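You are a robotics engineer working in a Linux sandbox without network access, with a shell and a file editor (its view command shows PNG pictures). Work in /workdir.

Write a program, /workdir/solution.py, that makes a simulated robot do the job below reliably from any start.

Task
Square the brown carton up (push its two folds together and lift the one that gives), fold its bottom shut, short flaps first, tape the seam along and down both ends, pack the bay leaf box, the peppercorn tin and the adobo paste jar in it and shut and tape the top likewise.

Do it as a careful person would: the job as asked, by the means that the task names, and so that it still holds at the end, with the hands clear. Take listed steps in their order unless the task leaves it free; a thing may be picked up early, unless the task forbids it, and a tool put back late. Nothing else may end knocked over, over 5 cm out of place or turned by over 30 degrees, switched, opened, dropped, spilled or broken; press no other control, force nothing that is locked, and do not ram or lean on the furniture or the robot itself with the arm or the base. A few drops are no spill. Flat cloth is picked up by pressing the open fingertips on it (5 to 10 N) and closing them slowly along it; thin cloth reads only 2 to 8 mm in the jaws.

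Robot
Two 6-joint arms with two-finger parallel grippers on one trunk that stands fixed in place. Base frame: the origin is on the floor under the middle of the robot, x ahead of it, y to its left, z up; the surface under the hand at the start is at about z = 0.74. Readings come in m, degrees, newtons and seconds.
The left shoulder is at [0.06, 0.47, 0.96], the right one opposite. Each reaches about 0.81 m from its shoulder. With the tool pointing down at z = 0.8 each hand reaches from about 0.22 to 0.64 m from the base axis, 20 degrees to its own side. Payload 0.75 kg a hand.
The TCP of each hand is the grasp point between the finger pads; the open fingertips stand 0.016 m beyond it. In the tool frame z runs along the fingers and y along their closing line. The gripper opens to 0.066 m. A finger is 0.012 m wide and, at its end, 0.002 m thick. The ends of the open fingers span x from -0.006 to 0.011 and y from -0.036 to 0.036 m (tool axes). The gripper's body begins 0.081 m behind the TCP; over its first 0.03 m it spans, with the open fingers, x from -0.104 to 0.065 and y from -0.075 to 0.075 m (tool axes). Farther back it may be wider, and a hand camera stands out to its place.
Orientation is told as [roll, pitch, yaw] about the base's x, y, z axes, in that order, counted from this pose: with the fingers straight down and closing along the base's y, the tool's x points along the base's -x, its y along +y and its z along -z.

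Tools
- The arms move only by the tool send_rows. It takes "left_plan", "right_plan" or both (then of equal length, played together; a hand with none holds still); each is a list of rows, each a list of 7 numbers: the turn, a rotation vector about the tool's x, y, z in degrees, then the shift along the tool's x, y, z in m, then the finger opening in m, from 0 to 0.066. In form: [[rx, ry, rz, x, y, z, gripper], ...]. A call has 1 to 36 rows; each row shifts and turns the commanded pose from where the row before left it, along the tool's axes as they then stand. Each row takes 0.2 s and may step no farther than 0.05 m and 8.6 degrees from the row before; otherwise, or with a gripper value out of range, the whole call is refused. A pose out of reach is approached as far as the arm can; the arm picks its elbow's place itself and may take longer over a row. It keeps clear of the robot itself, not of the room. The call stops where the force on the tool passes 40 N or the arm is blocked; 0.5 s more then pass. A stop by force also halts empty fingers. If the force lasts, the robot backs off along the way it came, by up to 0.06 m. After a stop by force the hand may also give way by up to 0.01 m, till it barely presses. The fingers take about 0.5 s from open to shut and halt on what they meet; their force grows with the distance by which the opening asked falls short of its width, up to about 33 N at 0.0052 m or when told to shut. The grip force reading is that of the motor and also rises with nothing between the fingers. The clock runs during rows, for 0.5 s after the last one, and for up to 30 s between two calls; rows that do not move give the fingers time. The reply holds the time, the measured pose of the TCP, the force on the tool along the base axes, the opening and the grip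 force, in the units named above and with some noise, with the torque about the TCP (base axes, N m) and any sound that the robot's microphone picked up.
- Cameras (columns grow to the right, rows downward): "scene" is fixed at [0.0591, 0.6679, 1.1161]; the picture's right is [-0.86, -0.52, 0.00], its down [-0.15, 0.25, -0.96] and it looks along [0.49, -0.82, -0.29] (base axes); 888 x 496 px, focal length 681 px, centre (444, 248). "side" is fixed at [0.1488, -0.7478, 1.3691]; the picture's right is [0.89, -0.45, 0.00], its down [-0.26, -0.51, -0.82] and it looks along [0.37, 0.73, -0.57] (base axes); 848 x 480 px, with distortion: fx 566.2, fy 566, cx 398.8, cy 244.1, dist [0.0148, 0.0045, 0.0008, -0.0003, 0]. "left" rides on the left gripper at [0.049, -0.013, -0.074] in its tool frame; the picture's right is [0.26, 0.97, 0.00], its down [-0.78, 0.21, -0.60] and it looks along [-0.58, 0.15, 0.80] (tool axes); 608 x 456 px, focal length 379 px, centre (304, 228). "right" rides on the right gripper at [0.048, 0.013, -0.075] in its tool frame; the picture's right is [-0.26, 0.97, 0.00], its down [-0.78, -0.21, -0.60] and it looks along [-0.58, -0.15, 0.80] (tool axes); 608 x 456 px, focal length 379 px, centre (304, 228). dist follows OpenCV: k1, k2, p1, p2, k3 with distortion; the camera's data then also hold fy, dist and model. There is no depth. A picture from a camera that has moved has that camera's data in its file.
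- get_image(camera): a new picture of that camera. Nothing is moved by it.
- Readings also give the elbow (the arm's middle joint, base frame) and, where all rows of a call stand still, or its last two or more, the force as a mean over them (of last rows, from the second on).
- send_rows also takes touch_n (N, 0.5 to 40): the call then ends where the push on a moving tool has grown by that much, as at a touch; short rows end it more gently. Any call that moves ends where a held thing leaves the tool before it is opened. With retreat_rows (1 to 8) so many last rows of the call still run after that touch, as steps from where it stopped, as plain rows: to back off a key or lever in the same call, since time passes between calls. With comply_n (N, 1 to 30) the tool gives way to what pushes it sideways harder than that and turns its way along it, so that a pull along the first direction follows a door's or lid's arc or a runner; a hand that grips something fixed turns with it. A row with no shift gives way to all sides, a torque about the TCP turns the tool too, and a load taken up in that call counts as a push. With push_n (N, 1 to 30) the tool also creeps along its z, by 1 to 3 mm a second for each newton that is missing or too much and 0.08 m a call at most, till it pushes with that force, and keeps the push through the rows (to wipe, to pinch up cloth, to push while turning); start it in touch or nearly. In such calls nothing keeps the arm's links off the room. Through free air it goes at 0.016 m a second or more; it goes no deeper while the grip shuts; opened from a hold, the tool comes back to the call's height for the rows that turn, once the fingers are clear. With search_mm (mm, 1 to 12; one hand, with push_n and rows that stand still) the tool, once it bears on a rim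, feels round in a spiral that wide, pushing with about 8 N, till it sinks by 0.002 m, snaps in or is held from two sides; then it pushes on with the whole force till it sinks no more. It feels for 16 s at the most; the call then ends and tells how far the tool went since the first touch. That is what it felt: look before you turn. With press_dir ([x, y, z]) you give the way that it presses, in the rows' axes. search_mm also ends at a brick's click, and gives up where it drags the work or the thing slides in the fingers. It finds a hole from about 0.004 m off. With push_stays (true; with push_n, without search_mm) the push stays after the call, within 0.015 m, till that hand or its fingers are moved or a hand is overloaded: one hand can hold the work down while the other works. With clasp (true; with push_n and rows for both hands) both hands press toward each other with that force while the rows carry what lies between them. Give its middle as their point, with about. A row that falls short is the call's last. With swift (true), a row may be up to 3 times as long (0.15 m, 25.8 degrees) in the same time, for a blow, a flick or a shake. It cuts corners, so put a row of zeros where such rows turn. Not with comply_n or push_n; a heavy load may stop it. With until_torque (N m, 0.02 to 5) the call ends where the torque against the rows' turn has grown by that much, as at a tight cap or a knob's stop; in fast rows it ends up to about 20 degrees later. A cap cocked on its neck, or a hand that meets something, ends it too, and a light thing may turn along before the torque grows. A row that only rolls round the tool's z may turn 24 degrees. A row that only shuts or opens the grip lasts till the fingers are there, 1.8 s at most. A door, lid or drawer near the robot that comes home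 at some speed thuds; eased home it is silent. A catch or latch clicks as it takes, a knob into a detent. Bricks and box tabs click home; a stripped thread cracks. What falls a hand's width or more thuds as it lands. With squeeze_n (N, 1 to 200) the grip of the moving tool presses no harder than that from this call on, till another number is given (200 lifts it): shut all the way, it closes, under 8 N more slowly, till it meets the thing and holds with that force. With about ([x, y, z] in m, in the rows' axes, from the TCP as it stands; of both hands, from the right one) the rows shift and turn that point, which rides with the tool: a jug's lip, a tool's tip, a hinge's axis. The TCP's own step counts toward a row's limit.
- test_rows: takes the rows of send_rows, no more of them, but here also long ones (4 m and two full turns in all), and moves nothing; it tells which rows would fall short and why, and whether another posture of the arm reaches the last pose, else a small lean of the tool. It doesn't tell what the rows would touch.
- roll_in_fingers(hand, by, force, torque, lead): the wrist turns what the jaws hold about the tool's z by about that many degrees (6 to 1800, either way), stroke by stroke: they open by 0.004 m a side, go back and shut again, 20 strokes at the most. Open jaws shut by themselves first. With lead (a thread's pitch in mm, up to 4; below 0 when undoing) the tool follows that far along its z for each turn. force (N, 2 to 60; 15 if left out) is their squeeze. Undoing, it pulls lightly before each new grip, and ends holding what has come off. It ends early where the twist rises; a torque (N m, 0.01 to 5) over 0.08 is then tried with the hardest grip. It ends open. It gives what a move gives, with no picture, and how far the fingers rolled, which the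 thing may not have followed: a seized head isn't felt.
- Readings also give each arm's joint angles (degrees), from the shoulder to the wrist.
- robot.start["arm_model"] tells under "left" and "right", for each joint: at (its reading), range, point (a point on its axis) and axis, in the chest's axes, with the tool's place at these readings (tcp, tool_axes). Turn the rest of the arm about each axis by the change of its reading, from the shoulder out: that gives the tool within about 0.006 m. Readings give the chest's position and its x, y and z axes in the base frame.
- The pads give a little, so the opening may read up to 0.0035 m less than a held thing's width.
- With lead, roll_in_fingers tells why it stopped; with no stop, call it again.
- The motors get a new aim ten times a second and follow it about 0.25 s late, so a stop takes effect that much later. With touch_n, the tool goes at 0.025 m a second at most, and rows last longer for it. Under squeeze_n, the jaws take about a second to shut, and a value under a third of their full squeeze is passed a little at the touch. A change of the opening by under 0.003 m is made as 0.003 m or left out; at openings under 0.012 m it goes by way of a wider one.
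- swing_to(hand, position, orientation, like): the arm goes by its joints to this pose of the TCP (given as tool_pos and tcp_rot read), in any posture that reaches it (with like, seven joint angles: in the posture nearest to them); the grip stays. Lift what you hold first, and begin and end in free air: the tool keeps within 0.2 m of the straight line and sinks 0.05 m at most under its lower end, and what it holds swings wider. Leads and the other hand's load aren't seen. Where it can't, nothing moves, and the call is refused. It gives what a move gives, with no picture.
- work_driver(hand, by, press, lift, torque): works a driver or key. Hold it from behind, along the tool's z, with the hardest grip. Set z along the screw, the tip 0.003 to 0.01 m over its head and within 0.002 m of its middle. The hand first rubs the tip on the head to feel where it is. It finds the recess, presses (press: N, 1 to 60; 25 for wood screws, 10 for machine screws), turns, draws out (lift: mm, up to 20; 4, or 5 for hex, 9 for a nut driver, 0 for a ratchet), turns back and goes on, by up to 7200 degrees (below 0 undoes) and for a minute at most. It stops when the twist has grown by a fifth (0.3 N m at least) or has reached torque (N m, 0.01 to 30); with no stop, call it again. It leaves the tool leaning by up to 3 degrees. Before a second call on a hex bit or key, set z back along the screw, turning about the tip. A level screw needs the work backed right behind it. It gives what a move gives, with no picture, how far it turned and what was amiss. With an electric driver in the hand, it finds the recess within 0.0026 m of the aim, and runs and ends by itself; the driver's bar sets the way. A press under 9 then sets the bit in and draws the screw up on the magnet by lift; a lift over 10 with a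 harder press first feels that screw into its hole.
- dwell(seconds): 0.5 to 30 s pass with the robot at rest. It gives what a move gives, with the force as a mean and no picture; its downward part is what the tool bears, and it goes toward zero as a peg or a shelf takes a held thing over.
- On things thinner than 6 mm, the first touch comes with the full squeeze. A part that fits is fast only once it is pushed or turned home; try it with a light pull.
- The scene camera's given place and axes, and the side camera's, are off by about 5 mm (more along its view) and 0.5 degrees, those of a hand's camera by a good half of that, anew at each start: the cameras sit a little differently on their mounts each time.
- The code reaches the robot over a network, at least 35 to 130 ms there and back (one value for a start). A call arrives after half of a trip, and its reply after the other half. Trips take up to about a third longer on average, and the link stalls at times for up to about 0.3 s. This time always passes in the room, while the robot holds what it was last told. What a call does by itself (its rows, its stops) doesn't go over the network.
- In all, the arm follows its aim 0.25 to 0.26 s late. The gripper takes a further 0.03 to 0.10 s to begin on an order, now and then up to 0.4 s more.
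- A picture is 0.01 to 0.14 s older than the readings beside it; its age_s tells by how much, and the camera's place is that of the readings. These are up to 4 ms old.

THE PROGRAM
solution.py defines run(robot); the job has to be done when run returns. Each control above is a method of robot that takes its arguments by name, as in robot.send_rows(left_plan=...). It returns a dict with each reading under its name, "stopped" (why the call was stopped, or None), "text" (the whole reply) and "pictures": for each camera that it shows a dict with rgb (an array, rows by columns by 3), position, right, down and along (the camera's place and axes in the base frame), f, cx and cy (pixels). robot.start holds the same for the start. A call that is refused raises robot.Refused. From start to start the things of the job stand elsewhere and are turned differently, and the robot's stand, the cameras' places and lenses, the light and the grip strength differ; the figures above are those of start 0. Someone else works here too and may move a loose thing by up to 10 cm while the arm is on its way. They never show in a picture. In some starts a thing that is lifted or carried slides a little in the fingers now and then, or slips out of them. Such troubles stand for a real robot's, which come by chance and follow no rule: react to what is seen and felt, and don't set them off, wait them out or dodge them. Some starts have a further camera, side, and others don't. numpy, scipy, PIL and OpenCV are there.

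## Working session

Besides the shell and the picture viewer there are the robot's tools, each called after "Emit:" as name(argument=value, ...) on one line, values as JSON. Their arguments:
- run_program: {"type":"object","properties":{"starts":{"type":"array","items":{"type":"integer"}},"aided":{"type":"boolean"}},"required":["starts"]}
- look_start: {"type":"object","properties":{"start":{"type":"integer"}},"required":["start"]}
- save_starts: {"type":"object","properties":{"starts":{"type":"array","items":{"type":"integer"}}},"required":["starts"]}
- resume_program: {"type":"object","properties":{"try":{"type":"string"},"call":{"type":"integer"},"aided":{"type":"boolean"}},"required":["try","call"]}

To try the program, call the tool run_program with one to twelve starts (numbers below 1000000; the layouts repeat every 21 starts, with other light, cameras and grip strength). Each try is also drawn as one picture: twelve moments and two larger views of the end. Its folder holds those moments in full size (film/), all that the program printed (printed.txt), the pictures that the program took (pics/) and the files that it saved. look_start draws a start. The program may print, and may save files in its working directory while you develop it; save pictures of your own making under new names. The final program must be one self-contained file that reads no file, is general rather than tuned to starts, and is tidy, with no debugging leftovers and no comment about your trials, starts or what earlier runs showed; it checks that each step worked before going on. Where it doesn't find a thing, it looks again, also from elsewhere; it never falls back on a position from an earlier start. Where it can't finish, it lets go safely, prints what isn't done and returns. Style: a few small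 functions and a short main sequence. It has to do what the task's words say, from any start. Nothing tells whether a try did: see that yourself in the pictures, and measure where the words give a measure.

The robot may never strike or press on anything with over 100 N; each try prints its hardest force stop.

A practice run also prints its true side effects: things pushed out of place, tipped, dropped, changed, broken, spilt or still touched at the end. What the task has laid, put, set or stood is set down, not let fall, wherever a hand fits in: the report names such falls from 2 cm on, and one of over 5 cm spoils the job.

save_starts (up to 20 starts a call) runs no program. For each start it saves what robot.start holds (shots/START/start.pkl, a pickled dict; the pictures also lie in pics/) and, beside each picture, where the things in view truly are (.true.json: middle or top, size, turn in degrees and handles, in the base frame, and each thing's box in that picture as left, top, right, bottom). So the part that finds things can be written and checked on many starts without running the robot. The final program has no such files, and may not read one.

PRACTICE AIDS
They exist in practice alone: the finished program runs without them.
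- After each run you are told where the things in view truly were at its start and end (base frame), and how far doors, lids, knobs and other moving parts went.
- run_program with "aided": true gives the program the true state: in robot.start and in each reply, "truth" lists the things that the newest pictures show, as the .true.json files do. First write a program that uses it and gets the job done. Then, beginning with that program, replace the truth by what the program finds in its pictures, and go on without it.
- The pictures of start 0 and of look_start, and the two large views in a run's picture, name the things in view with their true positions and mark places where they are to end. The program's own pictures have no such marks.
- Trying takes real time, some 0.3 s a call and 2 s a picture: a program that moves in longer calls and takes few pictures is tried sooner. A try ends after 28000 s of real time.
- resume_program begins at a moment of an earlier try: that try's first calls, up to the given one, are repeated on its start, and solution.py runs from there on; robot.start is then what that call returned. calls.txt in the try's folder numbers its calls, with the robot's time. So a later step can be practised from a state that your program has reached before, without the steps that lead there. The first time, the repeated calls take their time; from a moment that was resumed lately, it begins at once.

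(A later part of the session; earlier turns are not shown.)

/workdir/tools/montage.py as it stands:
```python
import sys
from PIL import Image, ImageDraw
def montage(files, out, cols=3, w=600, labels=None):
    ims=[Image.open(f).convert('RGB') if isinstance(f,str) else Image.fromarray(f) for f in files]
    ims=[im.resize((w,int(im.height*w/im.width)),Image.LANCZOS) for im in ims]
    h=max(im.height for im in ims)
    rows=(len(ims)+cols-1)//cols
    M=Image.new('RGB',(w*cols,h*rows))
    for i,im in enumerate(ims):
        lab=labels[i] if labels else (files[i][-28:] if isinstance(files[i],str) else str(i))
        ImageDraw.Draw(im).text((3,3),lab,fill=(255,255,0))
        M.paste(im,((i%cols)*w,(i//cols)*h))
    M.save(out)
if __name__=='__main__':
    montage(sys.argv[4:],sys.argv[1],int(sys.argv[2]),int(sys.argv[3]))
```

```bash
cd /workdir; cat src/d_survey.py src/d_things.py; ./lq 068 'clasp|turned|down|free' 190 10
```

```text
PARKED = {'left': V(0.33, 0.42, 1.08), 'right': V(0.33, -0.56, 1.08)}
CALIBRATION_VIEWS = {
    'right': [((0.40, -0.06, 1.05), 160), ((0.24, -0.19, 1.07), 40), ((0.26, -0.03, 1.05), -70),
              ((0.30, -0.54, 1.03), -40), ((0.34, -0.52, 1.02), -140)],
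    'left': [((0.22, 0.06, 1.08), 50), ((0.45, 0.07, 1.02), 60), ((0.27, 0.02, 1.04), -70),
             ((0.36, -0.07, 1.05), 180), ((0.48, 0.22, 1.03), -100)]}


def send(rig, arm, pose):
    rig.travel(*[pose if other is arm else None for other in rig.arms])


def park(rig, arm):
    send(rig, arm, (PARKED[arm.side], DOWN, OPEN))


def view_from(rig, arm, eye, spot, roll=0):
    send(rig, arm, looking(arm.side, V(*eye), spot, roll))
    return rig.look(arm)


def calibrate(rig):
    """Finds the flat carton, and from several views of it the errors of both arms. Returns its site and the views."""
    park(rig, rig.left)
    for y in (-0.24, -0.05, -0.42, -0.24):
        rough = spot_flat(view_from(rig, rig.right, (0.3, y, 1.17), V(0.42, y, TABLE), 90))
        if not rough:
            continue
        views = []
        for arm in (rig.right, rig.left):
            own = [view_from(rig, arm, eye, rough.at(0.07, 0), roll) for eye, roll in CALIBRATION_VIEWS[arm.side]]
            arm.grey = np.median([view.commonest((-0.12, -0.05), (0.2, 0.3)) for view in own], axis=0)
            views += own
            park(rig, arm)
        sightings = [(view, found) for view in views if (found := locate_camera(view))]
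        errors, flat, misfits = adjust(sightings, rough)
        say('    misfits', misfits.round(1), errors)
        if (misfits < 10).sum() >= 7:
            for arm in rig.arms:
                arm.errors = errors[arm.side]
            return flat, views
    raise Trouble('the flat carton was not found')


# ---------------------------------------------------------------- finding things

END, SIDE_WALL = 0.1135, 0.0785                  # from the carton's middle to the outside of its walls
MIDDLE = {'lying': 0.0785, 'inverted': 0.126, 'upright': 0.054}    # height of its middle over the table
RIM = 0.051                                      # from its middle to the creases of the flaps

# Hues from and to and least strength, against the table's tint; the pixels of print that are bridged.
Colour = namedtuple('Colour', 'low high least bridge', defaults=[0])
CARD, TAPE = Colour(35, 85, 0.17), Colour(45, 85, 0.62)

# bodies: the parts that have the colour; hull: half length, half width, rounding and height; period: of its yaw
Kind = namedtuple('Kind', 'name colour bodies hull period')
BAY = Kind('bay leaf box', Colour(115, 165, 0.07, 6), [block((-0.045, 0.045), (-0.025, 0.025), [0.04])],
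           (0.045, 0.025, 0, 0.04), 180)
TIN = Kind('peppercorn tin', Colour(-8, 22, 0.5), [drum(0, 0, 0.022, [0.044])], (0, 0, 0.0265, 0.045), 0)
JAR = Kind('adobo paste jar', Colour(64, 92, 0.5), [drum(0, 0, 0.025, (0.036, 0.044))], (0, 0, 0.0265, 0.045), 0)
TRAY = Kind('tray', Colour(-25, 22, 0.16), [block((-0.085, 0.085), (-0.13, 0.13), (0, 0.013))], (0.07, 0.115, 0.015, 0.014), 180)
GUN = Kind('tape gun', Colour(-8, 76, 0.55), [drum(0.036, 0.01, 0.054, (0.005, 0.053)),
                                         block((-0.153, -0.026), (-0.028, -0.007), (0.014, 0.044))],
           (0.124, 0.033, 0.03, 0.06), 360)
FLAT = Kind('flat carton', CARD, [block((-0.184, 0.184), (-0.125, 0.125), (0.001, 0.01))], (0.185, 0.127, 0, 0.013), 180)
BOX = Kind('carton', CARD, None, (END, SIDE_WALL, 0.005, 0.185), 180)


def refit(views, kind, rough):
    """The site near a rough one at which a thing's outline is seen, or None."""
    site = lambda x: Site(V(x[0], x[1], TABLE), x[2])
    x, share, _ = fit_outline(views, kind.colour, lambda x: [site(x).points(body) for body in kind.bodies],
                              (*rough.place[:2], rough.yaw), (0.02, 0.02, 15 * (kind.period > 0)))
    told(kind, site(x), f'share {share:.2f} views {len(views)}')
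    return site(x) if share > 0.35 else None


def find(views, kind, middle, size):
    """The rough site of a thing within a square round a middle, or None."""
    height = TABLE + np.vstack(kind.bodies)[:, 2].max()
    plans, grids = zip(*[view.from_above(view.marks(kind.colour), height, middle, size, 0.004) for view in views])
    plan = sum(plans) / np.maximum(1, sum(np.abs(plan) for plan in plans))
    score, rough = best_match(plan, grids[0], kind.bodies, range(-180, kind.period - 179, 10), 0.012)
    say('      found', kind.name, '%.2f' % score) if score < 0.45 else None
    return rough if score > 0.2 else None


def look_for(rig, arm, kind, near):
    """Finds a thing from two sides above its last site; failing that, from higher up and from round about."""
    views = []
    for du, dv, height in ((0, 0, 0), (0, 0, 0), (0, 0, 0.1), (0, 0.12, 0.1), (0, -0.12, 0.1), (-0.12, 0, 0.1), (0.12, 0, 0.1)):
        spot = near.place + V(du, dv, 0.03)
        away = bearing(spot - SHOULDER[arm.side])
        eye = spot + Z * (0.29 + height + min(kind.hull[0], 0.08)) - 0.08 * heading(away + 55 * (-1) ** len(views))
        views.append(view_from(rig, arm, eye, spot, away))
        rough = len(views) > 1 and find(views[-2:], kind, spot, 0.16 + kind.hull[0])
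        if rough and (site := refit(views[-2:], kind, rough)):
            return site
    raise Trouble(f'the {kind.name} was not found')


def hover_over(rig, arm, kind, site, pose):
    """Brings the hand to a pose over a thing, and sees from there that the thing is still where it was."""
    rig.one(arm, arm.line(pose))
    seen = refit([rig.look(arm)], kind, site)
    if not seen or not seen.near(site, 0.015, 10):
        raise Trouble(f'the {kind.name} has moved')
    return seen


# Angles of the left, right, near and far flap.
STANDING, SHORT_IN, NEAR_IN, AJAR, SHUT = (0, 0, 0, 0), (66, 66, 0, 0), (87, 87, 45, 0), (87, 87, 50, 50), (90, 90, 90, 90)


class Carton(namedtuple('Carton', 'site lie flaps open_below skew')):
    """The carton as it is, or may be: flaps are the upper ones, and skew is 90 when it is flat."""

    @property
    def rim(self):
        return self.site.moved(z=MIDDLE[self.lie] + RIM)

    def but(self, **changes):
        return self._replace(**changes)

    def bodies(self):
        """The corners of the walls and of each flap that stands out from them."""
        bodies = [block((-END, END), (-SIDE_WALL, SIDE_WALL), (-RIM - 0.001, RIM + 0.001))]
        for azimuth, angle in zip((0, 180, 90, -90), self.flaps):
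            half, reach, sunk = (0.108, 0.0765, 0) if azimuth % 180 else (0.073, 0.1115, 0.003)
            for side, fold in [(1, angle)] + [(-1, 0)] * self.open_below:
                flap = block((-0.002, 0.0015), (-half, half), (0, FLAP)) @ ry(math.radians(fold)).T
                bodies.append(Site(NONE, azimuth).points(flap + V(-reach, 0, RIM - sunk)) * V(1, 1, side))
        if self.lie == 'lying':
            rise = V(sind(self.skew), 0, cosd(self.skew))
            shape, middle = np.array([X, -rise, Y]), Z * BOARD + rise * WIDE / 2
        else:
            shape, middle = np.array([X, heading(90 - self.skew), Z]), Z * MIDDLE[self.lie]
        return [self.site.points(body @ shape + middle) for body in bodies]


def carton_views(rig, arms, carton):
    """Pictures of the carton from above its left and its right end."""
    eyes = {rig.left: V(-0.09, 0.2, 0.36), rig.right: V(-0.05, -0.22, 0.36)}
    spot = carton.site.at(0, 0, MIDDLE[carton.lie] + 0.02)
    rig.travel(*[arm in arms and looking(arm.side, spot + eyes[arm], spot, bearing(-eyes[arm])) for arm in rig.arms])
    return [rig.look(arm) for arm in arms]


def fit_carton(views, guess):
    """How well the pictures bear a guess out (pixels, and share of the outline), and the guess with its site and skew refined."""
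    at = lambda x: guess.but(site=Site(V(x[0], x[1], TABLE), x[2]), skew=x[3])
    loose = guess.open_below * (15 if guess.lie == 'lying' else 0.7)
    x, share, pixels = fit_outline(views, CARD, lambda x: at(x).but(flaps=x[4:]).bodies(),
                                   (*guess.site.place[:2], guess.site.yaw, guess.skew, *guess.flaps),
                                   (0.05, 0.05, 20, loose, 8, 8, 8, 8))
    FITS.append(f'{guess.lie[:3]}/{guess.site.yaw:.0f}/{x[3]:.1f}/{"/".join("%.0f" % a for a in x[4:])} {share:.2f} {pixels / 1000:.1f}k')
    return pixels, share, at(x)


def tape_gaps(views, rim):
    """How much of the right half of the seam, and of the end wall below it, shows no tape."""
    seam = [(u, 0, 0.003) for u in np.arange(-0.004, 0.106, 0.004)]
    wall = [(END, 0, -z) for z in np.arange(0.008, 0.04, 0.004)]
    view = views[-1]
    taped = view.marks(TAPE)
    across = lambda line: np.array([sample(taped, view.pixels(rim.points(np.array(line) + Y * v))) for v in (-0.009, 0.009)])
    return [0.004 * (across(line).min(0) < 0).sum() for line in (seam, wall)]


def bare_depth(view, middle):
    """How far ahead the table is bare behind a point, short of anything coloured that stands there."""
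    plan, grid = view.from_above(view.marks(Colour(-180, 180, 0.13)), TABLE, middle, 0.2, 0.004)
    strip = plan[:, np.abs(grid[0, :, 1] - middle[1]) < 0.085]
    taken = ((strip >= 0).mean(1) > 0.15) & (grid[:, 0, 0] > middle[0])
    return grid[taken, 0, 0].min(initial=middle[0] + 0.2) - 0.045
== 107
[161] free t=243 l:e-4/0/1 F4/-3/-3 r:e0/1/-3 F0/1/-6 o66 w 91.1 414/-114/742 -96/0
[172] clasp C1 t=259 l:e5/2/-2 F-4/15/3 r:e2/-2/-1 F-8/-12/3 o54 w 90.9 417/-114/742 -96/0
[173] turned 3 [[24, -44, 68], [19, -18, 25]] t=260 l:e-8/-9/2 F7/-0/-4 r:e-6/8/-1 F6/-4/-9 o54 w 52.2 431/-61/764 -103/12
[174] turned 9 [[54, -58, 124], [26, -20, 125]] t=262 l:e-24/-20/1 F1/-2/-6 r:e-10/13/-1 F1/1/-6 o54 w 74.3 428/-58/742 -103/0
[175] turned 15 [[78, -102, 91], [48, -69, 113]] t=264 l:e-26/-20/1 F-8/6/1 r:e-8/15/0 F-8/1/4 o54 w 74.3 428/-58/742 -103/0
[176] turned 21 [[106, -123, 39], [72, -104, 76]] t=266 l:e-30/-22/0 F-10/8/2 r:e-8/16/0 F-8/1/4 o54 w 74.3 428/-58/742 -103/0
[177] turned 27 [[133, -114, -16], [96, -115, 26]] t=268 l:e-32/-23/1 F-10/9/2 r:e-6/16/0 F-6/2/4 o54 w 74.3 428/-58/742 -103/0
[178] down t=270 l:e-38/-29/7 F-0/-1/4 r:e-7/17/-1 F-6/0/5 o54 w 54.4 434/-17/742 -104/0
[181] free t=274 l:e-1/-1/-2 F12/-8/-3 r:e-1/2/-1 F0/1/-6 o54 w 59.2 451/5/742 -105/0
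== 130
  File "solution.py", line 1197, in lay_gun_down
== 147
== 187
== 195
== 232
[139] free t=260 l:e-1/-2/1 F5/-3/-3 r:e1/-1/-1 F2/1/-5 o66 w 90.8 393/-137/742 -100/0
[150] clasp C3 t=276 l:e1/-2/-3 F-1/13/2 r:e2/-0/0 F-1/-8/-2 o54 w 90.7 394/-136/742 -100/0
[151] turned 3 [[-5, -25, 27], [-2, -19, 31]] t=277 l:e-1/-2/-5 F11/2/-10 r:e-2/-0/-3 F4/-8/-8 o54 w 90.1 392/-134/770 -100/0
[152] turned 9 [[-5, -24, 27], [-2, -19, 31]] t=279 l:e-2/-2/-7 F10/0/-7 r:e-2/-0/-4 F1/-8/-7 o54 w 90.3 390/-135/829 -100/0
[153] turned 15 [[-4, -22, 27], [-3, -19, 31]] t=281 l:e-1/-0/-4 F-8/16/2 r:e-2/2/-2 F-7/-6/2 o54 w 89.8 358/-144/841 -100/30
[154] turned 21 [[-5, -22, 30], [-2, -19, 30]] t=282 l:e0/-1/-5 F-9/18/4 r:e-3/2/-3 F-7/-7/3 o54 w 89.2 334/-158/868 -99/60
[155] turned 27 [[-5, -21, 31], [-3, -19, 31]] t=284 l:e0/0/-4 F-10/17/5 r:e-2/2/-2 F-7/-6/2 o54 w 88.6 328/-175/907 -98/90
[156] down t=286 l:e1/-2/1 F-8/20/6 r:e-4/1/-1 F-8/-8/6 o54 w 90.6 327/-179/866 -99/90
[159] free t=290 l:e-2/0/-3 F14/-9/-4 r:e-3/-2/-5 F4/-1/-7 o54 w 90.5 328/-180/866 -99/90
== 241
== 263
== 283
== 300
== 65
[158] free t=240 l:e-2/1/-1 F5/-2/-3 r:e1/4/0 F0/0/-5 o66 w 90.9 408/-103/742 -97/0
[169] clasp C1 t=256 l:e1/3/-2 F-6/15/4 r:e1/-1/-1 F-7/-12/5 o54 w 90.9 409/-103/742 -97/0
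[170] turned 3 [[23, -44, 68], [17, -18, 26]] t=258 l:e-11/-8/2 F6/0/-6 r:e-7/6/-2 F6/-4/-9 o54 w 54.7 423/-54/762 -103/11
[171] turned 9 [[44, -54, 123], [21, -18, 123]] t=260 l:e-24/-18/1 F2/-3/-6 r:e-10/10/-2 F1/-1/-7 o54 w 75.6 418/-56/742 -103/0
[172] turned 15 [[73, -95, 92], [47, -63, 115]] t=261 l:e-26/-19/-1 F-8/6/2 r:e-8/12/-0 F-7/0/2 o54 w 75.6 418/-56/742 -103/0
[173] turned 21 [[103, -116, 47], [72, -97, 83]] t=263 l:e-29/-20/-0 F-8/7/1 r:e-7/15/-1 F-7/1/4 o54 w 75.6 418/-56/742 -103/0
[174] turned 27 [[132, -112, -3], [100, -112, 38]] t=265 l:e-31/-21/-0 F-11/9/1 r:e-7/16/-2 F-7/1/4 o54 w 75.6 418/-56/742 -103/0
[175] down t=267 l:e-38/-26/4 F-0/-1/4 r:e-7/16/-2 F-7/1/5 o54 w 53.5 424/-10/742 -104/0
[178] free t=271 l:e-2/3/-7 F2/-2/-5 r:e1/1/-3 F2/-0/-6 o54 w 59.0 439/9/742 -105/0
== 74
```

```bash
cd /workdir; for s in 195 300 263 187; do echo == $s; grep -E 'site|saw flat|pressed|slid' runs/068_start$s/log.txt | sed -e 's/ b [-0-9/]* t [-0-9/]* / /' | cut -c1-150 | sed -n '1p;9,30p'; done
```

```text
== 195
    site [ 0.4  -0.11] -95 cost 0.0 {}
      saw flat carton [ 0.406 -0.175] -79.5 err [-3 -3] 1.5  share 0.81 views 2
[81] pressed t=130 l:e-3/3/1 F1/-1/-0 o66 r:e2/3/0 F-3/-2/19 o66 w 2.0 397/-98/742 -81/0
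[83] slid t=133 l:e-3/3/1 F1/-1/-0 o66 r:e6/-4/1 F10/5/6 o65 w 2.0 389/-102/742 -82/0
      saw flat carton [ 0.392 -0.182] -82.3 err [-6 -5] -0.3  share 0.75 views 2
[92] pressed t=144 l:e-3/3/1 F1/-1/0 o66 r:e-0/0/0 F-0/1/23 o66 w 2.0 388/-102/742 -82/0
[93] slid t=147 l:e-3/3/1 F0/-0/-0 o66 r:e-1/-2/-0 F-3/-3/19 o66 w 2.0 389/-102/742 -83/0
      saw flat carton [ 0.393 -0.181] -83.4 err [-4 -5] 0.6  share 0.80 views 2
[101] pressed t=157 l:e-3/3/1 F1/-1/0 o66 r:e-0/-1/0 F-2/-2/17 o65 w 2.0 390/-102/742 -84/0
[102] slid t=160 l:e-3/3/1 F1/-1/0 o66 r:e0/-2/0 F2/2/18 o66 w 2.0 391/-102/742 -84/0
      saw flat carton [ 0.394 -0.181] -84.0 err [-6 -5] 0.0  share 0.78 views 2
[110] pressed t=170 l:e-3/3/2 F1/-0/-1 o66 r:e-1/-2/0 F-2/-2/22 o66 w 2.0 392/-101/742 -84/0
[111] slid t=173 l:e-3/3/2 F0/0/0 o66 r:e-0/-3/-0 F4/4/16 o66 w 2.0 393/-101/742 -85/0
== 300
    site [ 0.396 -0.122] -93 cost 0.1 {}
      saw flat carton [ 0.405 -0.174] -79.4 err [-4 -2] 1.6  share 0.73 views 2
[80] pressed t=130 l:e-1/2/1 F1/-1/-1 o66 r:e-2/-1/0 F-5/-4/21 o66 w 2.0 397/-98/742 -81/0
[81] slid t=132 l:e-1/2/1 F2/0/-0 o66 r:e-1/2/1 F4/4/6 o66 w 2.0 389/-109/742 -82/0
      saw flat carton [ 0.392 -0.187] -81.7 err [-6 -4] 0.3  share 0.82 views 2
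[91] pressed t=145 l:e-1/2/1 F0/0/-0 o66 r:e-2/-1/0 F-5/-4/25 o65 w 2.0 388/-109/742 -82/0
[92] slid t=147 l:e-2/2/1 F-0/0/0 o66 r:e-2/3/0 F6/8/9 o66 w 2.0 388/-109/742 -82/0
      saw flat carton [ 0.392 -0.188] -81.7 err [-7 -4] 0.3  share 0.79 views 2
[103] pressed t=161 l:e-2/2/1 F1/-1/0 o66 r:e2/3/1 F-0/-2/19 o66 w 2.0 388/-110/742 -82/0
[104] slid t=163 l:e-2/2/1 F1/-0/-1 o66 r:e1/4/1 F6/7/7 o66 w 2.0 388/-111/742 -82/0
      saw flat carton [ 0.39  -0.189] -81.8 err [-7 -4] 0.2  share 0.76 views 2
[112] pressed t=175 l:e-2/2/1 F-0/-0/-0 o66 r:e-2/-1/0 F-2/-3/23 o66 w 2.0 387/-111/742 -82/0
[113] slid t=177 l:e-2/2/1 F0/-1/1 o66 r:e-3/1/0 F1/4/16 o66 w 2.0 388/-111/742 -82/0
== 263
    site [ 0.385 -0.119] -83 cost 0.5 {}
      saw flat carton [ 0.45  -0.282] -101.6 err [-13  -3] -0.6  share 0.82 views 2
[54] pressed t=108 l:e-2/-0/-3 F4/-1/1 o66 r:e2/-1/-1 F-1/-2/18 o66 w 2.0 478/-206/742 -101/0
[56] slid t=114 l:e-2/-0/-3 F4/-1/0 o66 r:e9/-7/-1 F5/-4/17 o66 w 2.0 412/-120/742 -96/0
      saw flat carton [ 0.393 -0.199] -95.4 err [-11  -4] 0.6  share 0.77 views 2
[64] pressed t=126 l:e-3/-0/-2 F3/-1/1 o66 r:e-0/1/-1 F-5/-4/21 o66 w 2.0 412/-120/742 -96/0
[65] slid t=128 l:e-3/-0/-2 F2/-2/0 o66 r:e2/-1/-1 F-8/-9/20 o66 w 2.0 413/-116/742 -95/0
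      saw flat carton [ 0.396 -0.195] -93.7 err [-10  -4] 1.3  share 0.78 views 2
[73] pressed t=139 l:e-3/0/-2 F2/-0/0 o66 r:e-0/1/-1 F-2/-1/19 o66 w 2.0 413/-116/742 -95/0
[74] slid t=141 l:e-3/0/-2 F2/-1/0 o66 r:e2/-3/-1 F2/-1/20 o65 w 2.0 412/-115/742 -94/0
      saw flat carton [ 0.396 -0.194] -92.6 err [-10  -4] 1.4  share 0.77 views 2
[82] pressed t=152 l:e-3/0/-2 F2/-0/-0 o66 r:e1/-1/-1 F2/0/24 o66 w 2.0 411/-115/742 -94/0
[83] slid t=154 l:e-3/0/-2 F2/-0/-0 o66 r:e1/3/-1 F4/2/15 o65 w 2.0 409/-114/742 -92/0
== 187
    site [ 0.389 -0.13 ] -97 cost 0.4 {}
      saw flat carton [ 0.45  -0.314] -81.5 err [-2 -8] -0.5  share 0.82 views 2
[56] pressed t=107 l:e-1/-2/-1 F4/-2/0 o66 r:e-1/1/-1 F-4/-1/19 o66 w 2.0 440/-232/742 -81/0
[57] slid t=112 l:e-2/-2/-1 F3/0/0 o66 r:e2/-3/-0 F-4/-9/12 o66 w 2.0 377/-134/742 -83/0
      saw flat carton [ 0.385 -0.216] -83.3 err [-2 -8] -0.3  share 0.69 views 2
[66] pressed t=124 l:e-2/-2/-1 F2/0/-1 o66 r:e2/-0/-0 F-4/-4/18 o66 w 2.0 377/-134/742 -83/0
[68] slid t=127 l:e-2/-2/-0 F2/-1/0 o66 r:e9/-10/-0 F-2/-11/23 o66 w 2.0 375/-114/742 -86/0
      saw flat carton [ 0.378 -0.196] -87.1 err [-2 -7] -1.1  share 0.74 views 2
[76] pressed t=138 l:e-2/-1/-0 F1/0/-1 o66 r:e-0/-1/-0 F-4/-4/21 o66 w 2.0 375/-114/742 -86/0
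[77] slid t=140 l:e-2/-1/-0 F0/-0/0 o66 r:e-2/2/-0 F4/6/12 o66 w 2.0 375/-114/742 -86/0
      saw flat carton [ 0.378 -0.196] -87.0 err [-2 -7] -1.0  share 0.77 views 2
[87] pressed t=152 l:e-2/-1/0 F1/-1/0 o66 r:e-1/-2/-0 F-4/-5/22 o66 w 2.0 375/-114/742 -86/0
[88] slid t=154 l:e-2/-1/0 F0/0/-0 o66 r:e-3/2/-0 F2/5/14 o66 w 2.0 375/-114/742 -86/0
```

```bash
cd /workdir; ./lq 068 'PROBE|TOUCH|arc|press |over' 120 16 | grep -v '^\[.*pressed'
```

```text
== 107
  TOUCH right 0.5 left -2.0
  PROBE V2 h 5.0 z 3.8 4.1 zl -1.3 F14 w 2.0 d 371.5 F21 w 2.0 d 371.4
  PROBE V2 h 11.5 z 10.4 10.4 zl -1.4 F14 w 7.6 d 372.2
  PROBE V2 h 6.5 z 6.2 6.2 zl -1.4 F14 w 2.0 d 372.8 F21 w 2.0 d 372.7
  PROBE V2 h 10.0 z 9.5 9.6 zl -1.4 F14 w 12.1 d 371.0
  PROBE V2 h 8.3 z 7.9 7.8 zl -1.3 F14 w 2.0 d 372.8 F21 w 2.6 d 372.7
  PROBE V2 h 8.7 z 7.9 8.1 zl -1.4 F14 w 2.0 d 372.9 F21 w 12.1 d 371.2
[154] arc t=218 l:e-3/-3/-0 F2/8/4 r:e1/-4/-2 F-3/-11/-3 o66 w 28.7 406/-112/742 -94/0
[155] arc t=223 l:e-1/-1/-1 F2/2/5 r:e3/4/9 F-7/-7/15 o66 w 87.4 410/-111/743 -93/1
[156] press t=224 l:e-1/-1/-1 F3/2/3 r:e3/6/10 F-8/-6/29 o65 w 88.2 410/-111/743 -93/1
[159] over t=237 l:e-4/0/-0 F6/-3/-4 r:e10/-1/16 F-9/-12/24 o66 w 135.0 420/-106/742 -96/0
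  File "solution.py", line 1630, in turn_over
    raise Trouble('the carton did not turn over')
<run_path>.Trouble: the carton did not turn over
== 130
== 147
  TOUCH right 0.3 left -0.2
  PROBE V1 h 5.0 z 6.7 7.1 zl 0.4 F14 w 2.0 d 370.3 F21 w 2.0 d 370.1
  PROBE V1 h 11.5 z 13.9 15.1 zl 0.2 F14 w 2.0 d 330.6 F21 w 2.0 d 303.7
  PROBE V1 h 6.5 z 8.9 9.2 zl 0.1 F14 w 2.0 d 334.2 F21 w 2.0 d 307.7
  PROBE V1 h 10.0 z 10.0 10.7 zl 0.3 F14 w 2.0 d 329.8 F21 w 2.0 d 304.2
  PROBE V1 h 8.3 z 9.4 9.5 zl 0.4 F14 w 2.0 d 330.6 F21 w 2.0 d 309.5
  PROBE V1 h 8.7 z 9.4 9.3 zl 0.3 F14 w 2.0 d 329.9 F21 w 2.0 d 300.7
== 187
== 195
== 232
  TOUCH right -0.1 left -3.5
  PROBE V2 h 8.7 z 8.4 9.0 zl -3.5 F14 w 2.0 d 368.5 F21 w 12.0 d 365.9
[132] arc t=236 l:e-1/-5/-2 F2/6/1 r:e0/0/-0 F-1/-7/-5 o66 w 29.9 393/-135/742 -100/0
[133] arc t=240 l:e2/-2/-2 F-3/8/6 r:e6/2/6 F-6/-6/11 o66 w 85.0 397/-133/743 -99/0
[134] press t=241 l:e2/-2/-2 F-2/7/4 r:e6/2/7 F0/-2/25 o65 w 85.2 397/-133/743 -99/0
[137] over t=254 l:e-1/-3/1 F7/-4/-3 r:e11/-2/15 F-8/-11/22 o66 w 135.0 402/-130/742 -100/0
== 241
  TOUCH right -0.5 left -0.9
  PROBE V2 h 5.0 z 7.0 7.5 zl -0.5 F14 w 2.0 d 368.7 F21 w 2.0 d 368.0
  PROBE V2 h 11.5 z 10.6 11.0 zl -0.7 F14 w 2.0 d 368.5 F21 w 12.6 d 366.2
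  PROBE V2 h 6.5 z 4.3 4.1 zl -0.7 F14 w 2.0 d 367.5 F21 w 2.0 d 362.2
  PROBE V2 h 10.0 z 9.0 9.2 zl -0.5 F14 w 2.0 d 362.6 F21 w 2.0 d 362.3
  PROBE V2 h 8.3 z 6.9 6.7 zl -0.5 F14 w 2.0 d 368.8 F21 w 2.0 d 367.8
  PROBE V2 h 8.7 z 10.7 11.5 zl -0.4 F14 w 2.0 d 367.6 F21 w 2.0 d 367.3
  PROBE V2 h 7.5 z 8.1 8.3 zl -0.5 F14 w 2.0 d 367.4 F21 w 2.0 d 367.0
  PROBE V2 h 10.0 z 10.2 10.6 zl -0.2 F14 w 2.0 d 367.6 F21 w 2.0 d 367.6
  PROBE V2 h 8.7 z 7.8 8.0 zl -0.3 F14 w 2.0 d 367.8 F21 w 2.0 d 367.7
== 263
== 283
  TOUCH right -0.5 left 0.9
  PROBE V1 h 5.0 z 7.5 7.9 zl 1.1 F14 w 2.0 d 370.1 F21 w 2.1 d 368.7
  PROBE V1 h 11.5 z 11.2 11.1 zl 1.3 F14 w 2.1 d 369.6 F21 w 2.1 d 369.2
  PROBE V1 h 6.5 z 5.4 6.0 zl 1.3 F14 w 2.0 d 370.1 F21 w 2.0 d 369.5
  PROBE V1 h 10.0 z 9.6 9.6 zl 1.4 F14 w 2.0 d 369.8 F21 w 2.0 d 369.2
  PROBE V1 h 8.3 z 11.2 11.1 zl 1.3 F14 w 2.0 d 369.6 F21 w 2.0 d 369.5
  PROBE V1 h 8.7 z 9.3 9.5 zl 1.3 F14 w 2.1 d 369.6 F21 w 2.1 d 369.4
  PROBE V1 h 7.5 z 7.0 7.5 zl 1.1 F14 w 2.0 d 370.2 F21 w 2.0 d 369.8
  PROBE V1 h 10.0 z 10.3 10.4 zl 1.2 F14 w 2.1 d 369.8 F21 w 2.1 d 369.8
  PROBE V1 h 8.7 z 11.7 12.4 zl 1.1 F14 w 2.0 d 370.0 F21 w 2.0 d 369.6
== 300
== 65
  TOUCH right 0.8 left -0.3
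  PROBE V0 h 5.0 z 8.0 8.0 zl -0.2 F14 w 6.0 d 372.3
  PROBE V0 h 11.5 z 11.2 11.2 zl -0.1 F14 w 2.4 d 373.1 F21 w 12.6 d 371.1
  PROBE V0 h 6.5 z 5.9 6.3 zl 0.2 F14 w 2.0 d 372.9 F21 w 2.0 d 372.9
  PROBE V0 h 10.0 z 9.7 9.5 zl 0.1 F14 w 12.3 d 371.1
  PROBE V0 h 8.3 z 9.4 9.2 zl -0.0 F14 w 12.2 d 371.1
  PROBE V0 h 8.7 z 9.3 9.0 zl 0.0 F14 w 12.2 d 371.0
[151] arc t=216 l:e-0/-5/1 F-3/12/5 r:e3/-3/2 F-1/-10/-3 o66 w 30.7 408/-109/743 -96/0
[152] arc t=220 l:e-2/-1/1 F5/1/-3 r:e4/1/8 F-7/-9/12 o66 w 86.1 408/-105/745 -95/1
[153] press t=221 l:e-2/-1/1 F4/-0/-2 r:e5/1/9 F-6/-8/28 o66 w 86.2 408/-105/745 -95/2
[156] over t=234 l:e-2/1/-2 F6/-4/-4 r:e8/2/16 F-7/-9/22 o66 w 135.0 415/-98/742 -97/0
  File "solution.py", line 1630, in turn_over
    raise Trouble('the carton did not turn over')
<run_path>.Trouble: the carton did not turn over
== 74
```

```bash
cd /workdir; ./lq 068 'MU' 120 16 | grep -v '^== .*[^24]$'; ./lq 067 'clasp|turned|down t' 150 14 | grep -B1 -E 'clasp|turned|down' | head -60
```

```text
== 232
  MU 0 Ft 20.5 (0.8) lag 45.0 z 1.8 Fz 26 [0.396, -0.147, 0.742]
  MU 0open Ft 19.7 (0.1) lag 42.6 z 1.8 Fz 28 [0.396, -0.147, 0.742]
  MU -x12 Ft 12.9 (-1.0) lag 34.8 z 2.0 Fz 20 [0.397, -0.146, 0.742]
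  MU -x22 Ft 12.0 (1.7) lag 29.4 z 2.6 Fz 23 [0.397, -0.146, 0.742]
  MU y6 Ft 11.9 (-0.2) lag 28.8 z 1.5 Fz 20 [0.397, -0.145, 0.742]
  MU y12 Ft 11.0 (-1.1) lag 26.7 z 1.6 Fz 18 [0.397, -0.145, 0.742]
  MU y-21 Ft 10.1 (-0.9) lag 27.3 z 1.4 Fz 18 [0.396, -0.145, 0.742]
  MU y-32 Ft 9.5 (-1.3) lag 26.1 z 1.1 Fz 15 [0.396, -0.145, 0.742]
  MU +x12 Ft 13.3 (0.0) lag 32.1 z 1.8 Fz 23 [0.396, -0.145, 0.742]
  MU +x25 Ft 11.0 (-0.2) lag 29.9 z 2.0 Fz 17 [0.396, -0.144, 0.742]
== 74
  MU 0 Ft 16.0 (-1.0) lag 42.3 z 0.8 Fz 18 [0.41, -0.125, 0.742]
  MU 0open Ft 17.3 (-1.0) lag 40.0 z 1.4 Fz 24 [0.41, -0.125, 0.742]
  MU -x12 Ft 17.2 (0.1) lag 42.1 z 1.0 Fz 19 [0.41, -0.126, 0.742]
  MU -x22 Ft 14.7 (-1.8) lag 41.5 z 1.6 Fz 20 [0.41, -0.126, 0.742]
  MU y6 Ft 17.8 (0.5) lag 43.1 z 0.8 Fz 18 [0.411, -0.126, 0.742]
  MU y12 Ft 12.7 (-0.2) lag 35.6 z 0.8 Fz 15 [0.411, -0.126, 0.742]
  MU y-21 Ft 14.4 (-0.1) lag 38.5 z 1.2 Fz 16 [0.41, -0.126, 0.742]
  MU y-32 Ft 12.0 (0.1) lag 37.5 z 1.4 Fz 16 [0.41, -0.126, 0.742]
  MU +x12 Ft 14.8 (-0.7) lag 41.8 z 1.2 Fz 20 [0.41, -0.126, 0.742]
  MU +x25 Ft 14.4 (0.1) lag 44.4 z 1.5 Fz 18 [0.41, -0.126, 0.742]
== 42
[137] clasp t=239 l:e2/-1/1 F-2/13/4 r:e0/-1/-1 F-7/-9/2 o54 w 89.3 416/-110/742 -100/0
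[138] turned t=245 l:e-32/-22/1 F-11/11/2 r:e-8/15/-1 F-9/1/4 o54 w 73.7 412/-62/742 -103/0
[139] down t=247 l:e-31/-24/6 F1/-0/5 r:e-7/14/-1 F-6/0/4 o54 w 69.6 412/-62/742 -103/0
[159] clasp t=277 l:e6/3/2 F0/12/4 r:e2/-2/-2 F-8/-14/2 o54 w 65.4 472/15/742 -107/0
[160] turned t=284 l:e-32/-23/1 F-10/10/2 r:e-7/16/-1 F-7/1/4 o54 w 75.5 468/12/742 -110/0
[161] down t=286 l:e-40/-30/5 F1/-2/5 r:e-7/16/0 F-7/1/5 o54 w 44.5 480/59/742 -110/0
[181] clasp t=317 l:e-18/-27/-4 F5/-2/-5 r:e-5/8/0 F-5/-5/2 o54 w 37.1 508/147/754 -110/7
[182] turned t=323 l:e-32/-25/3 F-10/10/3 r:e-7/15/-1 F-6/1/5 o54 w 51.9 508/147/750 -110/4
[183] down t=325 l:e-33/-25/6 F0/-1/4 r:e-7/15/-1 F-7/0/5 o54 w 46.4 511/157/750 -110/4
[204] clasp t=357 l:e-12/-31/3 F7/1/-4 r:e-15/14/1 F-7/-7/4 o54 w 37.9 523/220/769 -106/14
[205] turned t=363 l:e-34/-24/5 F-10/9/2 r:e-7/18/-1 F0/1/4 o54 w 48.1 522/213/764 -107/12
[206] down t=365 l:e-33/-25/4 F1/0/4 r:e-7/17/-1 F-6/0/5 o54 w 48.1 522/213/764 -107/12
--
== 44
[150] clasp t=254 l:e4/2/-2 F-7/16/4 r:e1/1/2 F-1/-11/-4 o54 w 94.2 395/-113/742 -95/0
[151] turned t=260 l:e-28/-19/-0 F-11/11/3 r:e-8/17/2 F-6/-0/4 o54 w 124.2 363/-189/882 -121/94
[152] down t=262 l:e-24/-23/30 F-6/8/17 r:e-7/17/2 F-7/-1/6 o54 w 126.8 370/-192/866 -122/90
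[169] clasp t=290 l:e2/3/3 F-0/9/2 r:e5/-3/-1 F-8/-8/3 w 90.3 443/-182/866 -95/90
[170] turned t=294 l:e-20/-11/4 F9/-9/-6 r:e-0/11/2 F9/-2/-5 w 59.5 355/-178/866 -72/90
[183] clasp t=315 l:e-6/-7/5 F-6/8/1 r:e-6/16/-0 F7/-1/-5 w 61.2 358/-209/866 -46/90
[184] turned t=317 l:e-20/-15/5 F-7/7/3 r:e-4/10/0 F10/-2/-6 w 59.1 330/-188/866 -60/90
[197] clasp t=339 l:e-2/-3/1 F-3/8/1 r:e-8/17/-0 F10/-2/-4 w 61.4 348/-213/866 -34/90
[198] turned t=342 l:e-25/-15/3 F-7/7/3 r:e-3/10/1 F9/-1/-4 w 58.2 320/-195/866 -53/90
[211] clasp t=363 l:e6/1/0 F-4/7/2 r:e-6/16/2 F9/-1/-4 w 62.2 340/-220/866 -30/90
[212] turned t=367 l:e-23/-17/2 F-7/6/3 r:e-4/11/2 F9/-1/-5 w 66.1 349/-235/866 -30/90
[231] clasp t=398 l:e18/8/1 F-2/7/1 r:e-13/16/-2 F13/0/-4 w 56.4 366/-249/866 -2/90
[232] turned t=403 l:e-23/-14/3 F-7/7/3 r:e-10/10/1 F10/-2/-6 w 59.3 311/-196/866 -53/90
[245] clasp t=424 l:e3/-0/2 F-4/8/1 r:e-6/17/-1 F8/-1/-5 w 62.4 334/-219/866 -29/90
== 46
[142] clasp t=261 l:e2/2/0 F-3/13/3 r:e1/-1/-0 F-6/-10/5 o54 w 90.6 400/-119/742 -94/0
[143] turned t=267 l:e-31/-20/4 F-11/9/2 r:e-9/18/2 F-7/1/4 o54 w 82.9 398/-91/742 -101/0
[144] down t=269 l:e-31/-22/13 F-4/5/8 r:e-7/17/-1 F-6/0/5 o54 w 82.2 398/-91/742 -101/0
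[166] clasp t=303 l:e3/-1/1 F-5/14/4 r:e0/-2/-2 F-6/-10/0 o54 w 90.9 412/-91/742 -104/0
[167] turned t=309 l:e-30/-24/2 F-11/11/2 r:e-9/14/-2 F-7/2/5 o54 w 83.5 407/-79/742 -109/0
[168] down t=311 l:e-36/-37/48 F-8/3/26 r:e-9/14/-2 F-4/1/4 o54 w 76.4 407/-79/742 -109/0
[190] clasp t=342 l:e4/1/-1 F-5/14/3 r:e1/-1/2 F-7/-10/5 o54 w 91.7 410/-79/742 -109/0
[191] turned t=348 l:e-34/-24/5 F-9/10/4 r:e-9/17/-0 F-6/2/3 o54 w 81.2 410/-62/742 -113/0
[192] down t=350 l:e-44/-40/49 F-4/-2/26 r:e-10/17/-2 F-7/0/5 o54 w 72.9 410/-62/742 -113/0
[214] clasp t=380 l:e4/0/3 F-0/11/-2 r:e3/-2/3 F-4/-10/-2 o54 w 91.1 415/-66/742 -112/0
[215] turned t=386 l:e-28/-22/5 F-6/6/1 r:e-9/10/-3 F-6/1/4 o54 w 74.6 421/-55/745 -116/2
[216] down t=388 l:e-37/-30/7 F-5/3/6 r:e-8/10/-2 F-6/1/5 o54 w 46.5 432/-12/742 -130/0
--
== 61
[204] clasp t=351 l:e2/0/-0 F-0/10/2 r:e1/0/2 F-3/-9/-2 o54 w 90.5 387/-120/742 -99/0
[205] turned t=357 l:e-31/-21/1 F-10/11/2 r:e-9/15/2 F-7/2/4 o54 w 77.3 391/-83/742 -104/0
[206] down t=359 l:e-31/-24/12 F-2/2/8 r:e-8/15/2 F-6/-0/6 o54 w 76.3 391/-83/742 -104/0
[227] clasp t=388 l:e2/-1/-1 F-1/11/2 r:e2/-1/3 F-6/-8/1 o54 w 92.4 392/-88/742 -103/0
[228] turned t=394 l:e-31/-23/1 F-11/11/2 r:e-9/16/0 F-7/2/5 o54 w 81.7 387/-72/745 -105/2
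[229] down t=396 l:e-36/-30/17 F-3/1/11 r:e-7/15/1 F-6/1/5 o54 w 76.0 388/-72/745 -105/2
[250] clasp t=426 l:e-13/-12/-1 F-8/7/3 r:e3/3/5 F-5/-5/2 o54 w 114.7 386/-87/774 -102/16
[251] turned t=432 l:e-30/-22/2 F-11/10/2 r:e-7/15/2 F-7/0/3 o54 w 89.9 364/-13/881 -55/99
[252] down t=434 l:e-29/-22/4 F3/-1/4 r:e-6/15/2 F-6/2/5 o54 w 89.5 359/-14/882 -57/100
[272] clasp t=462 l:e4/-0/2 F-3/5/1 r:e-14/15/-3 F7/2/-4 w 60.0 396/1/867 -81/90
[273] turned t=467 l:e-20/-14/5 F-6/10/3 r:e-4/10/2 F10/-1/-6 w 60.6 500/-182/866 -120/90
[286] clasp t=488 l:e-40/-31/8 F-3/2/0 r:e2/4/3 F-8/-1/2 w 72.3 417/-230/866 -150/90
[287] turned t=490 l:e-21/-15/5 F8/-10/-7 r:e-4/11/3 F-7/1/1 w 72.6 405/-221/866 -142/90
[301] clasp t=509 l:e-15/-9/-5 F12/-5/-3 r:e7/1/1 F-4/-3/-2 w 60.6 390/-235/866 -164/90
```

```bash
cd /workdir; cat tools/clasp.py; cat tools/lib.py; python3 tools/clasp.py 068_start65:166-171; python3 tools/clasp.py 068_start232:147-152;  python3 tools/clasp.py 067_start46:140-143
```

```text
exec(open('/workdir/tools/lib.py').read())
for run,calls in [a.split(':') for a in sys.argv[1:]]:
    log=pickle.load(open(glob.glob(f'/workdir/runs/{run}')[0]+'/log.pkl','rb')); lo,hi=map(int,calls.split('-'))
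    for e in log:
        if lo<=e['call']<=hi:
            T={t['name'].replace('brown carton ',''):t for t in e['rep'].get('truth',[])}; out=[run,e['call']]
            for side in('left','right'):
                A=Arm.__new__(Arm); A.__dict__.update(e['arms'][side]); A.read(e['rep']); p,R=A.at; w=T.get(side+' wall')
                tip=p+R@V(0.003,0,0.016)
                out+=[side[0],(tip*1000).round().astype(int),'wall',w and (V(*w['centre'])*1000).astype(int),w and w['now'],'q',np.degrees(A.reading).round().astype(int)]
            print(*out)
import sys, pickle, json, glob, time
sys.path.insert(0,'/workdir/tools')
for _f in sorted(glob.glob('/workdir/src/[a-x]_*.py')): exec(compile(open(_f).read(),_f,'exec'))
np.set_printoptions(precision=4, suppress=True, linewidth=170)
from montage import montage
def layout(s):
    T={}
    for f in glob.glob(f'/workdir/shots/{s}/pics/*.true.json'):
        for t in json.load(open(f))['things']: T[t['name'].replace('brown carton ','')]=t
    i=T['inside']; B=turn(Z,i['yaw']); c=V(*i['top'][:2],TABLE)+B@V(0,0.0447,0)
    return T,c,i['yaw']
def rectify(view,o,ea,eb,ra,rb,res,grid=0.01,gamma=0.7):
    a=np.arange(ra[0],ra[1],res); b=np.arange(rb[1],rb[0],-res); A,B=np.meshgrid(a,b)
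    u=view.pixels(o+A[...,None]*ea+B[...,None]*eb).astype(np.float32)
    im=cv2.remap(view.rgb,u[...,0],u[...,1],cv2.INTER_CUBIC); im=(255*(np.clip(im,0,255)/255.)**gamma).astype(np.uint8)
    if grid:
        ov=im.copy()
        for k in range(int(np.ceil(ra[0]/grid)),int(ra[1]/grid)+1):
            x=int(round((k*grid-ra[0])/res)); cv2.line(ov,(x,0),(x,len(b)),(0,255,255) if k%5==0 else (0,90,255),1)
        for k in range(int(np.ceil(rb[0]/grid)),int(rb[1]/grid)+1):
            y=int(round((rb[1]-k*grid)/res)); cv2.line(ov,(0,y),(len(a),y),(0,255,255) if k%5==0 else (0,90,255),1)
        im=cv2.addWeighted(im,0.7,ov,0.3,0)
        for k in range(int(np.ceil(ra[0]/grid/5)),int(ra[1]/grid/5)+1): cv2.putText(im,str(int(round(k*5000*grid))),(int((k*5*grid-ra[0])/res),12),0,0.45,(255,255,0))
        for k in range(int(np.ceil(rb[0]/grid/5)),int(rb[1]/grid/5)+1): cv2.putText(im,str(int(round(k*5000*grid))),(0,int((rb[1]-k*5*grid)/res)),0,0.45,(255,255,0))
    return im
def loadpic(f):
    p=json.load(open(f.replace('.png','.json'))); p={k:np.array(v) if isinstance(v,list) else v for k,v in p.items()}; p['rgb']=cv2.imread(f)[...,::-1].copy(); return p
class FakeArm:
    def __init__(s,side,pic,errors,opening=OPEN,near=None):
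        s.side=side; s.errors=errors; s.opening=opening; place,axes=mount(side)
        R=np.column_stack([pic['right'],pic['down'],pic['along']])@axes.T; U,_,W=np.linalg.svd(R); R=U@W
        s.reading=near if near is not None else inverse(side,pic['position']-R@place,R)
def views_of(run, errors=None, upto=10**6):
    """Hand-camera views of a run: (call, View, truth so far)."""
    d=glob.glob(f'/workdir/runs/{run}')[0]; log=pickle.load(open(d+'/log.pkl','rb')); fs=[f for f in sorted(glob.glob(d+'/pics/*.png')) if '/000_' not in f]
    n=sum(e['name']=='get_image' for e in log); fs=fs[len(fs)-n:]; k=0; T={}; out=[]
    if errors is None and glob.glob(d+'/ck_*.pkl'): errors={s:a['errors'] for s,a in pickle.load(open(glob.glob(d+'/ck_*.pkl')[0],'rb'))['arms'].items()}
    for e in log:
        for t in e['rep'].get('truth',[]): T[t['name'].replace('brown carton ','')]=dict(t,call=e['call'])
        if e['name']=='get_image':
            side=e['kw']['camera']; f=fs[k]; k+=1
            if side not in('left','right') or e['call']>upto: continue
            assert side in f,(f,side)
            A=Arm.__new__(Arm); A.__dict__.update(e['arms'][side]); A.errors=errors[side] if errors else A.errors
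            v=View(A,loadpic(f)); v.file=f; out.append((e['call'],v,dict(T)))
    return out
068_start65 166 l [412  33 851] wall [422   9 819] 90.9 q [-31  40  97 -97  59 135] r [ 374 -231  850] wall [ 394 -213  819] 90.9 q [   4   34  129   97   79 -138]
068_start65 167 l [405  35 844] wall [422   9 819] 90.9 q [-31  40  98 -96  59 136] r [ 375 -231  850] wall [ 394 -213  819] 90.9 q [   4   34  129   97   79 -138]
068_start65 168 l [406  17 846] wall [423   9 819] 90.7 q [-33  41  95 -97  58 134] r [ 379 -214  848] wall [ 395 -213  819] 90.7 q [   7   35  128  101   77 -137]
068_start65 169 l [407  17 846] wall [424   9 819] 90.9 q [-33  41  95 -97  57 134] r [ 379 -213  849] wall [ 395 -213  819] 90.9 q [   7   34  128  101   77 -137]
068_start65 170 l [395   6 881] wall [441  23 813] 54.7 q [-35  37  95 -94  57 130] r [ 370 -206  878] wall [ 390 -191  852] 54.7 q [   9   28  130   99   76 -133]
068_start65 171 l [381  -3 940] wall [440  34 817] 75.6 q [-37  30  94 -89  57 119] r [ 367 -202  939] wall [ 388 -183  816] 75.6 q [   9   17  130   96   76 -121]
068_start232 147 l [392   5 851] wall [413 -25 819] 90.8 q [ -35   50   94 -109   68   54] r [ 356 -259  849] wall [ 374 -246  819] 90.8 q [  -1   33  135   94   81 -143]
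068_start232 148 l [393   6 847] wall [413 -25 819] 90.8 q [ -35   50   95 -110   68   54] r [ 351 -259  849] wall [ 374 -246  819] 90.8 q [  -1   33  135   93   81 -143]
068_start232 149 l [389 -14 845] wall [413 -25 819] 90.8 q [ -38   51   92 -111   66   52] r [ 356 -240  850] wall [ 375 -245  819] 90.8 q [   2   33  134   97   80 -142]
068_start232 150 l [390 -15 845] wall [414 -24 819] 90.7 q [ -38   51   92 -111   66   52] r [ 357 -239  850] wall [ 376 -245  819] 90.7 q [   3   33  134   97   80 -142]
068_start232 151 l [388 -16 874] wall [412 -24 847] 90.1 q [ -38   47   93 -109   65   49] r [ 354 -239  877] wall [ 373 -244  846] 90.1 q [   3   27  136   96   80 -138]
068_start232 152 l [387 -16 933] wall [410 -24 906] 90.3 q [ -38   38   94 -106   63   42] r [ 353 -239  937] wall [ 372 -244  906] 90.2 q [   3   14  136   94   79 -125]
067_start46 140 l [388  15 849] wall [408  -9 819] 90.5 q [ -36   39  101 -101   53   49] r [ 369 -254  849] wall [ 391 -232  819] 90.5 q [   0   35  128   92   80 -141]
067_start46 141 l [389  -3 850] wall [408  -7 819] 90.6 q [ -38   40   98 -102   52   47] r [ 370 -234  849] wall [ 392 -230  819] 90.6 q [   3   35  128   95   79 -140]
067_start46 142 l [390  -4 849] wall [407  -6 819] 90.6 q [ -38   40   98 -102   51   47] r [ 372 -234  849] wall [ 392 -230  819] 90.6 q [   3   35  127   95   79 -140]
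067_start46 143 l [419 -96 934] wall [417   9 818] 82.9 q [-42  48  63 -79  54  12] r [ 411 -284  931] wall [ 375 -210  818] 82.9 q [ -5  34 115  88  97 -38]
```

```bash
cd /workdir; tail -32 runs/068_start130/log.txt | sed -e 's/ b [-0-9/]* t [-0-9/]* / /' | cut -c1-220; cat runs/068_start130/printed.txt | tail -5; tail -8 runs/068_start130/calls.txt | cut -c1-200; ls runs/068_start130 runs/068_start130/film
```

```text
    misfits [ 9.1  4.2  2.8 14.1  3.1  4.5  4.4  2.4  1.7  3.5] {'left': array([-0.01 ,  0.007, -0.009,  0.014,  0.002, -0.04 , -0.002, -0.002,  0.002,  0.002, -0.   , -0.   ]), 'right': array([ 0.019,  0.003, -0.003, -0
    front 0.290 back 0.678 (0.678)
      saw tape gun [ 0.526 -0.551] 0.5 err [-1 -2] -0.5  share 0.80 views 2
      found tray 0.40
      saw tray [0.505 0.138] -153.0 err [ 0 -2] 0.0  share 0.92 views 2
      saw bay leaf box [0.539 0.066] -148.7 err [-2 -2] 0.3  share 0.90 views 2
      saw peppercorn tin [0.505 0.138] -180.0 err [ 0 -2]   share 1.00 views 2
      saw adobo paste jar [0.468 0.209] -180.0 err [ 0 -2]   share 0.86 views 2
CHECKPOINT survey 46
    site [ 0.389 -0.13 ] -96 cost 0.2 {}
    site [ 0.406 -0.185] -98 cost 0.0 {}
    site [ 0.41 -0.18] -98 cost 0.0 {}
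    site [ 0.406 -0.185] -98 cost 0.0 {}
    site [ 0.41 -0.18] -98 cost 0.0 {}
    site [ 0.41  -0.188] -98 cost 0.0 {}
    site [ 0.526 -0.653] 0 cost 1.1 {}
    site [ 0.526 -0.566] 0 cost 0.2 {}
      saw tape gun [ 0.526 -0.551] 0.1 err [-1 -2] -0.9  share 0.76 views 2
      saw tape gun [ 0.525 -0.551] 0.9 err [-2 -2] -0.1  share 0.71 views 1
[62] shut t=117 l:e-2/1/-1 F4/-1/0 o66 r:e-1/-0/-0 F7/-1/-2 o22 w 2.0 532/-163/742 -94/0 | 527/-548/769 1/0 in hand -50/21/0 
[64] lifted t=122 l:e-2/1/-1 F3/-1/0 o66 r:e-3/0/2 F4/-1/-10 o22 w 2.0 532/-163/742 -94/0 | 564/-547/919 0/37 in hand -44/20/44 
    call 67 stopped in row 3 (right hand): the held thing left the tool; the commanded pose is now the measured one
FAILED
  File "solution.py", line 1569, in lay_gun
  File "solution.py", line 1197, in lay_gun_down
  File "solution.py", line 356, in go
  File "solution.py", line 352, in move
    raise Trouble(reply['stopped'])
<run_path>.Trouble: stopped in row 3 (right hand): the held thing left the tool; the commanded pose is now the measured one
60 114.9 s send_rows
61 115.7 s send_rows
62 117.2 s send_rows
63 119.8 s send_rows
64 121.5 s send_rows
65 121.6 s get_image
66 122.8 s send_rows
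67 124.8 s send_rows
runs/068_start130:
calls.txt
ck_survey.pkl
film
film.png
log.pkl
log.txt
pics
printed.txt
solution.py

runs/068_start130/film:
00_0s.png
01_15s.png
02_25s.png
03_41s.png
04_46s.png
05_64s.png
06_70s.png
07_86s.png
08_91s.png
09_107s.png
10_113s.png
11_125s.png
```

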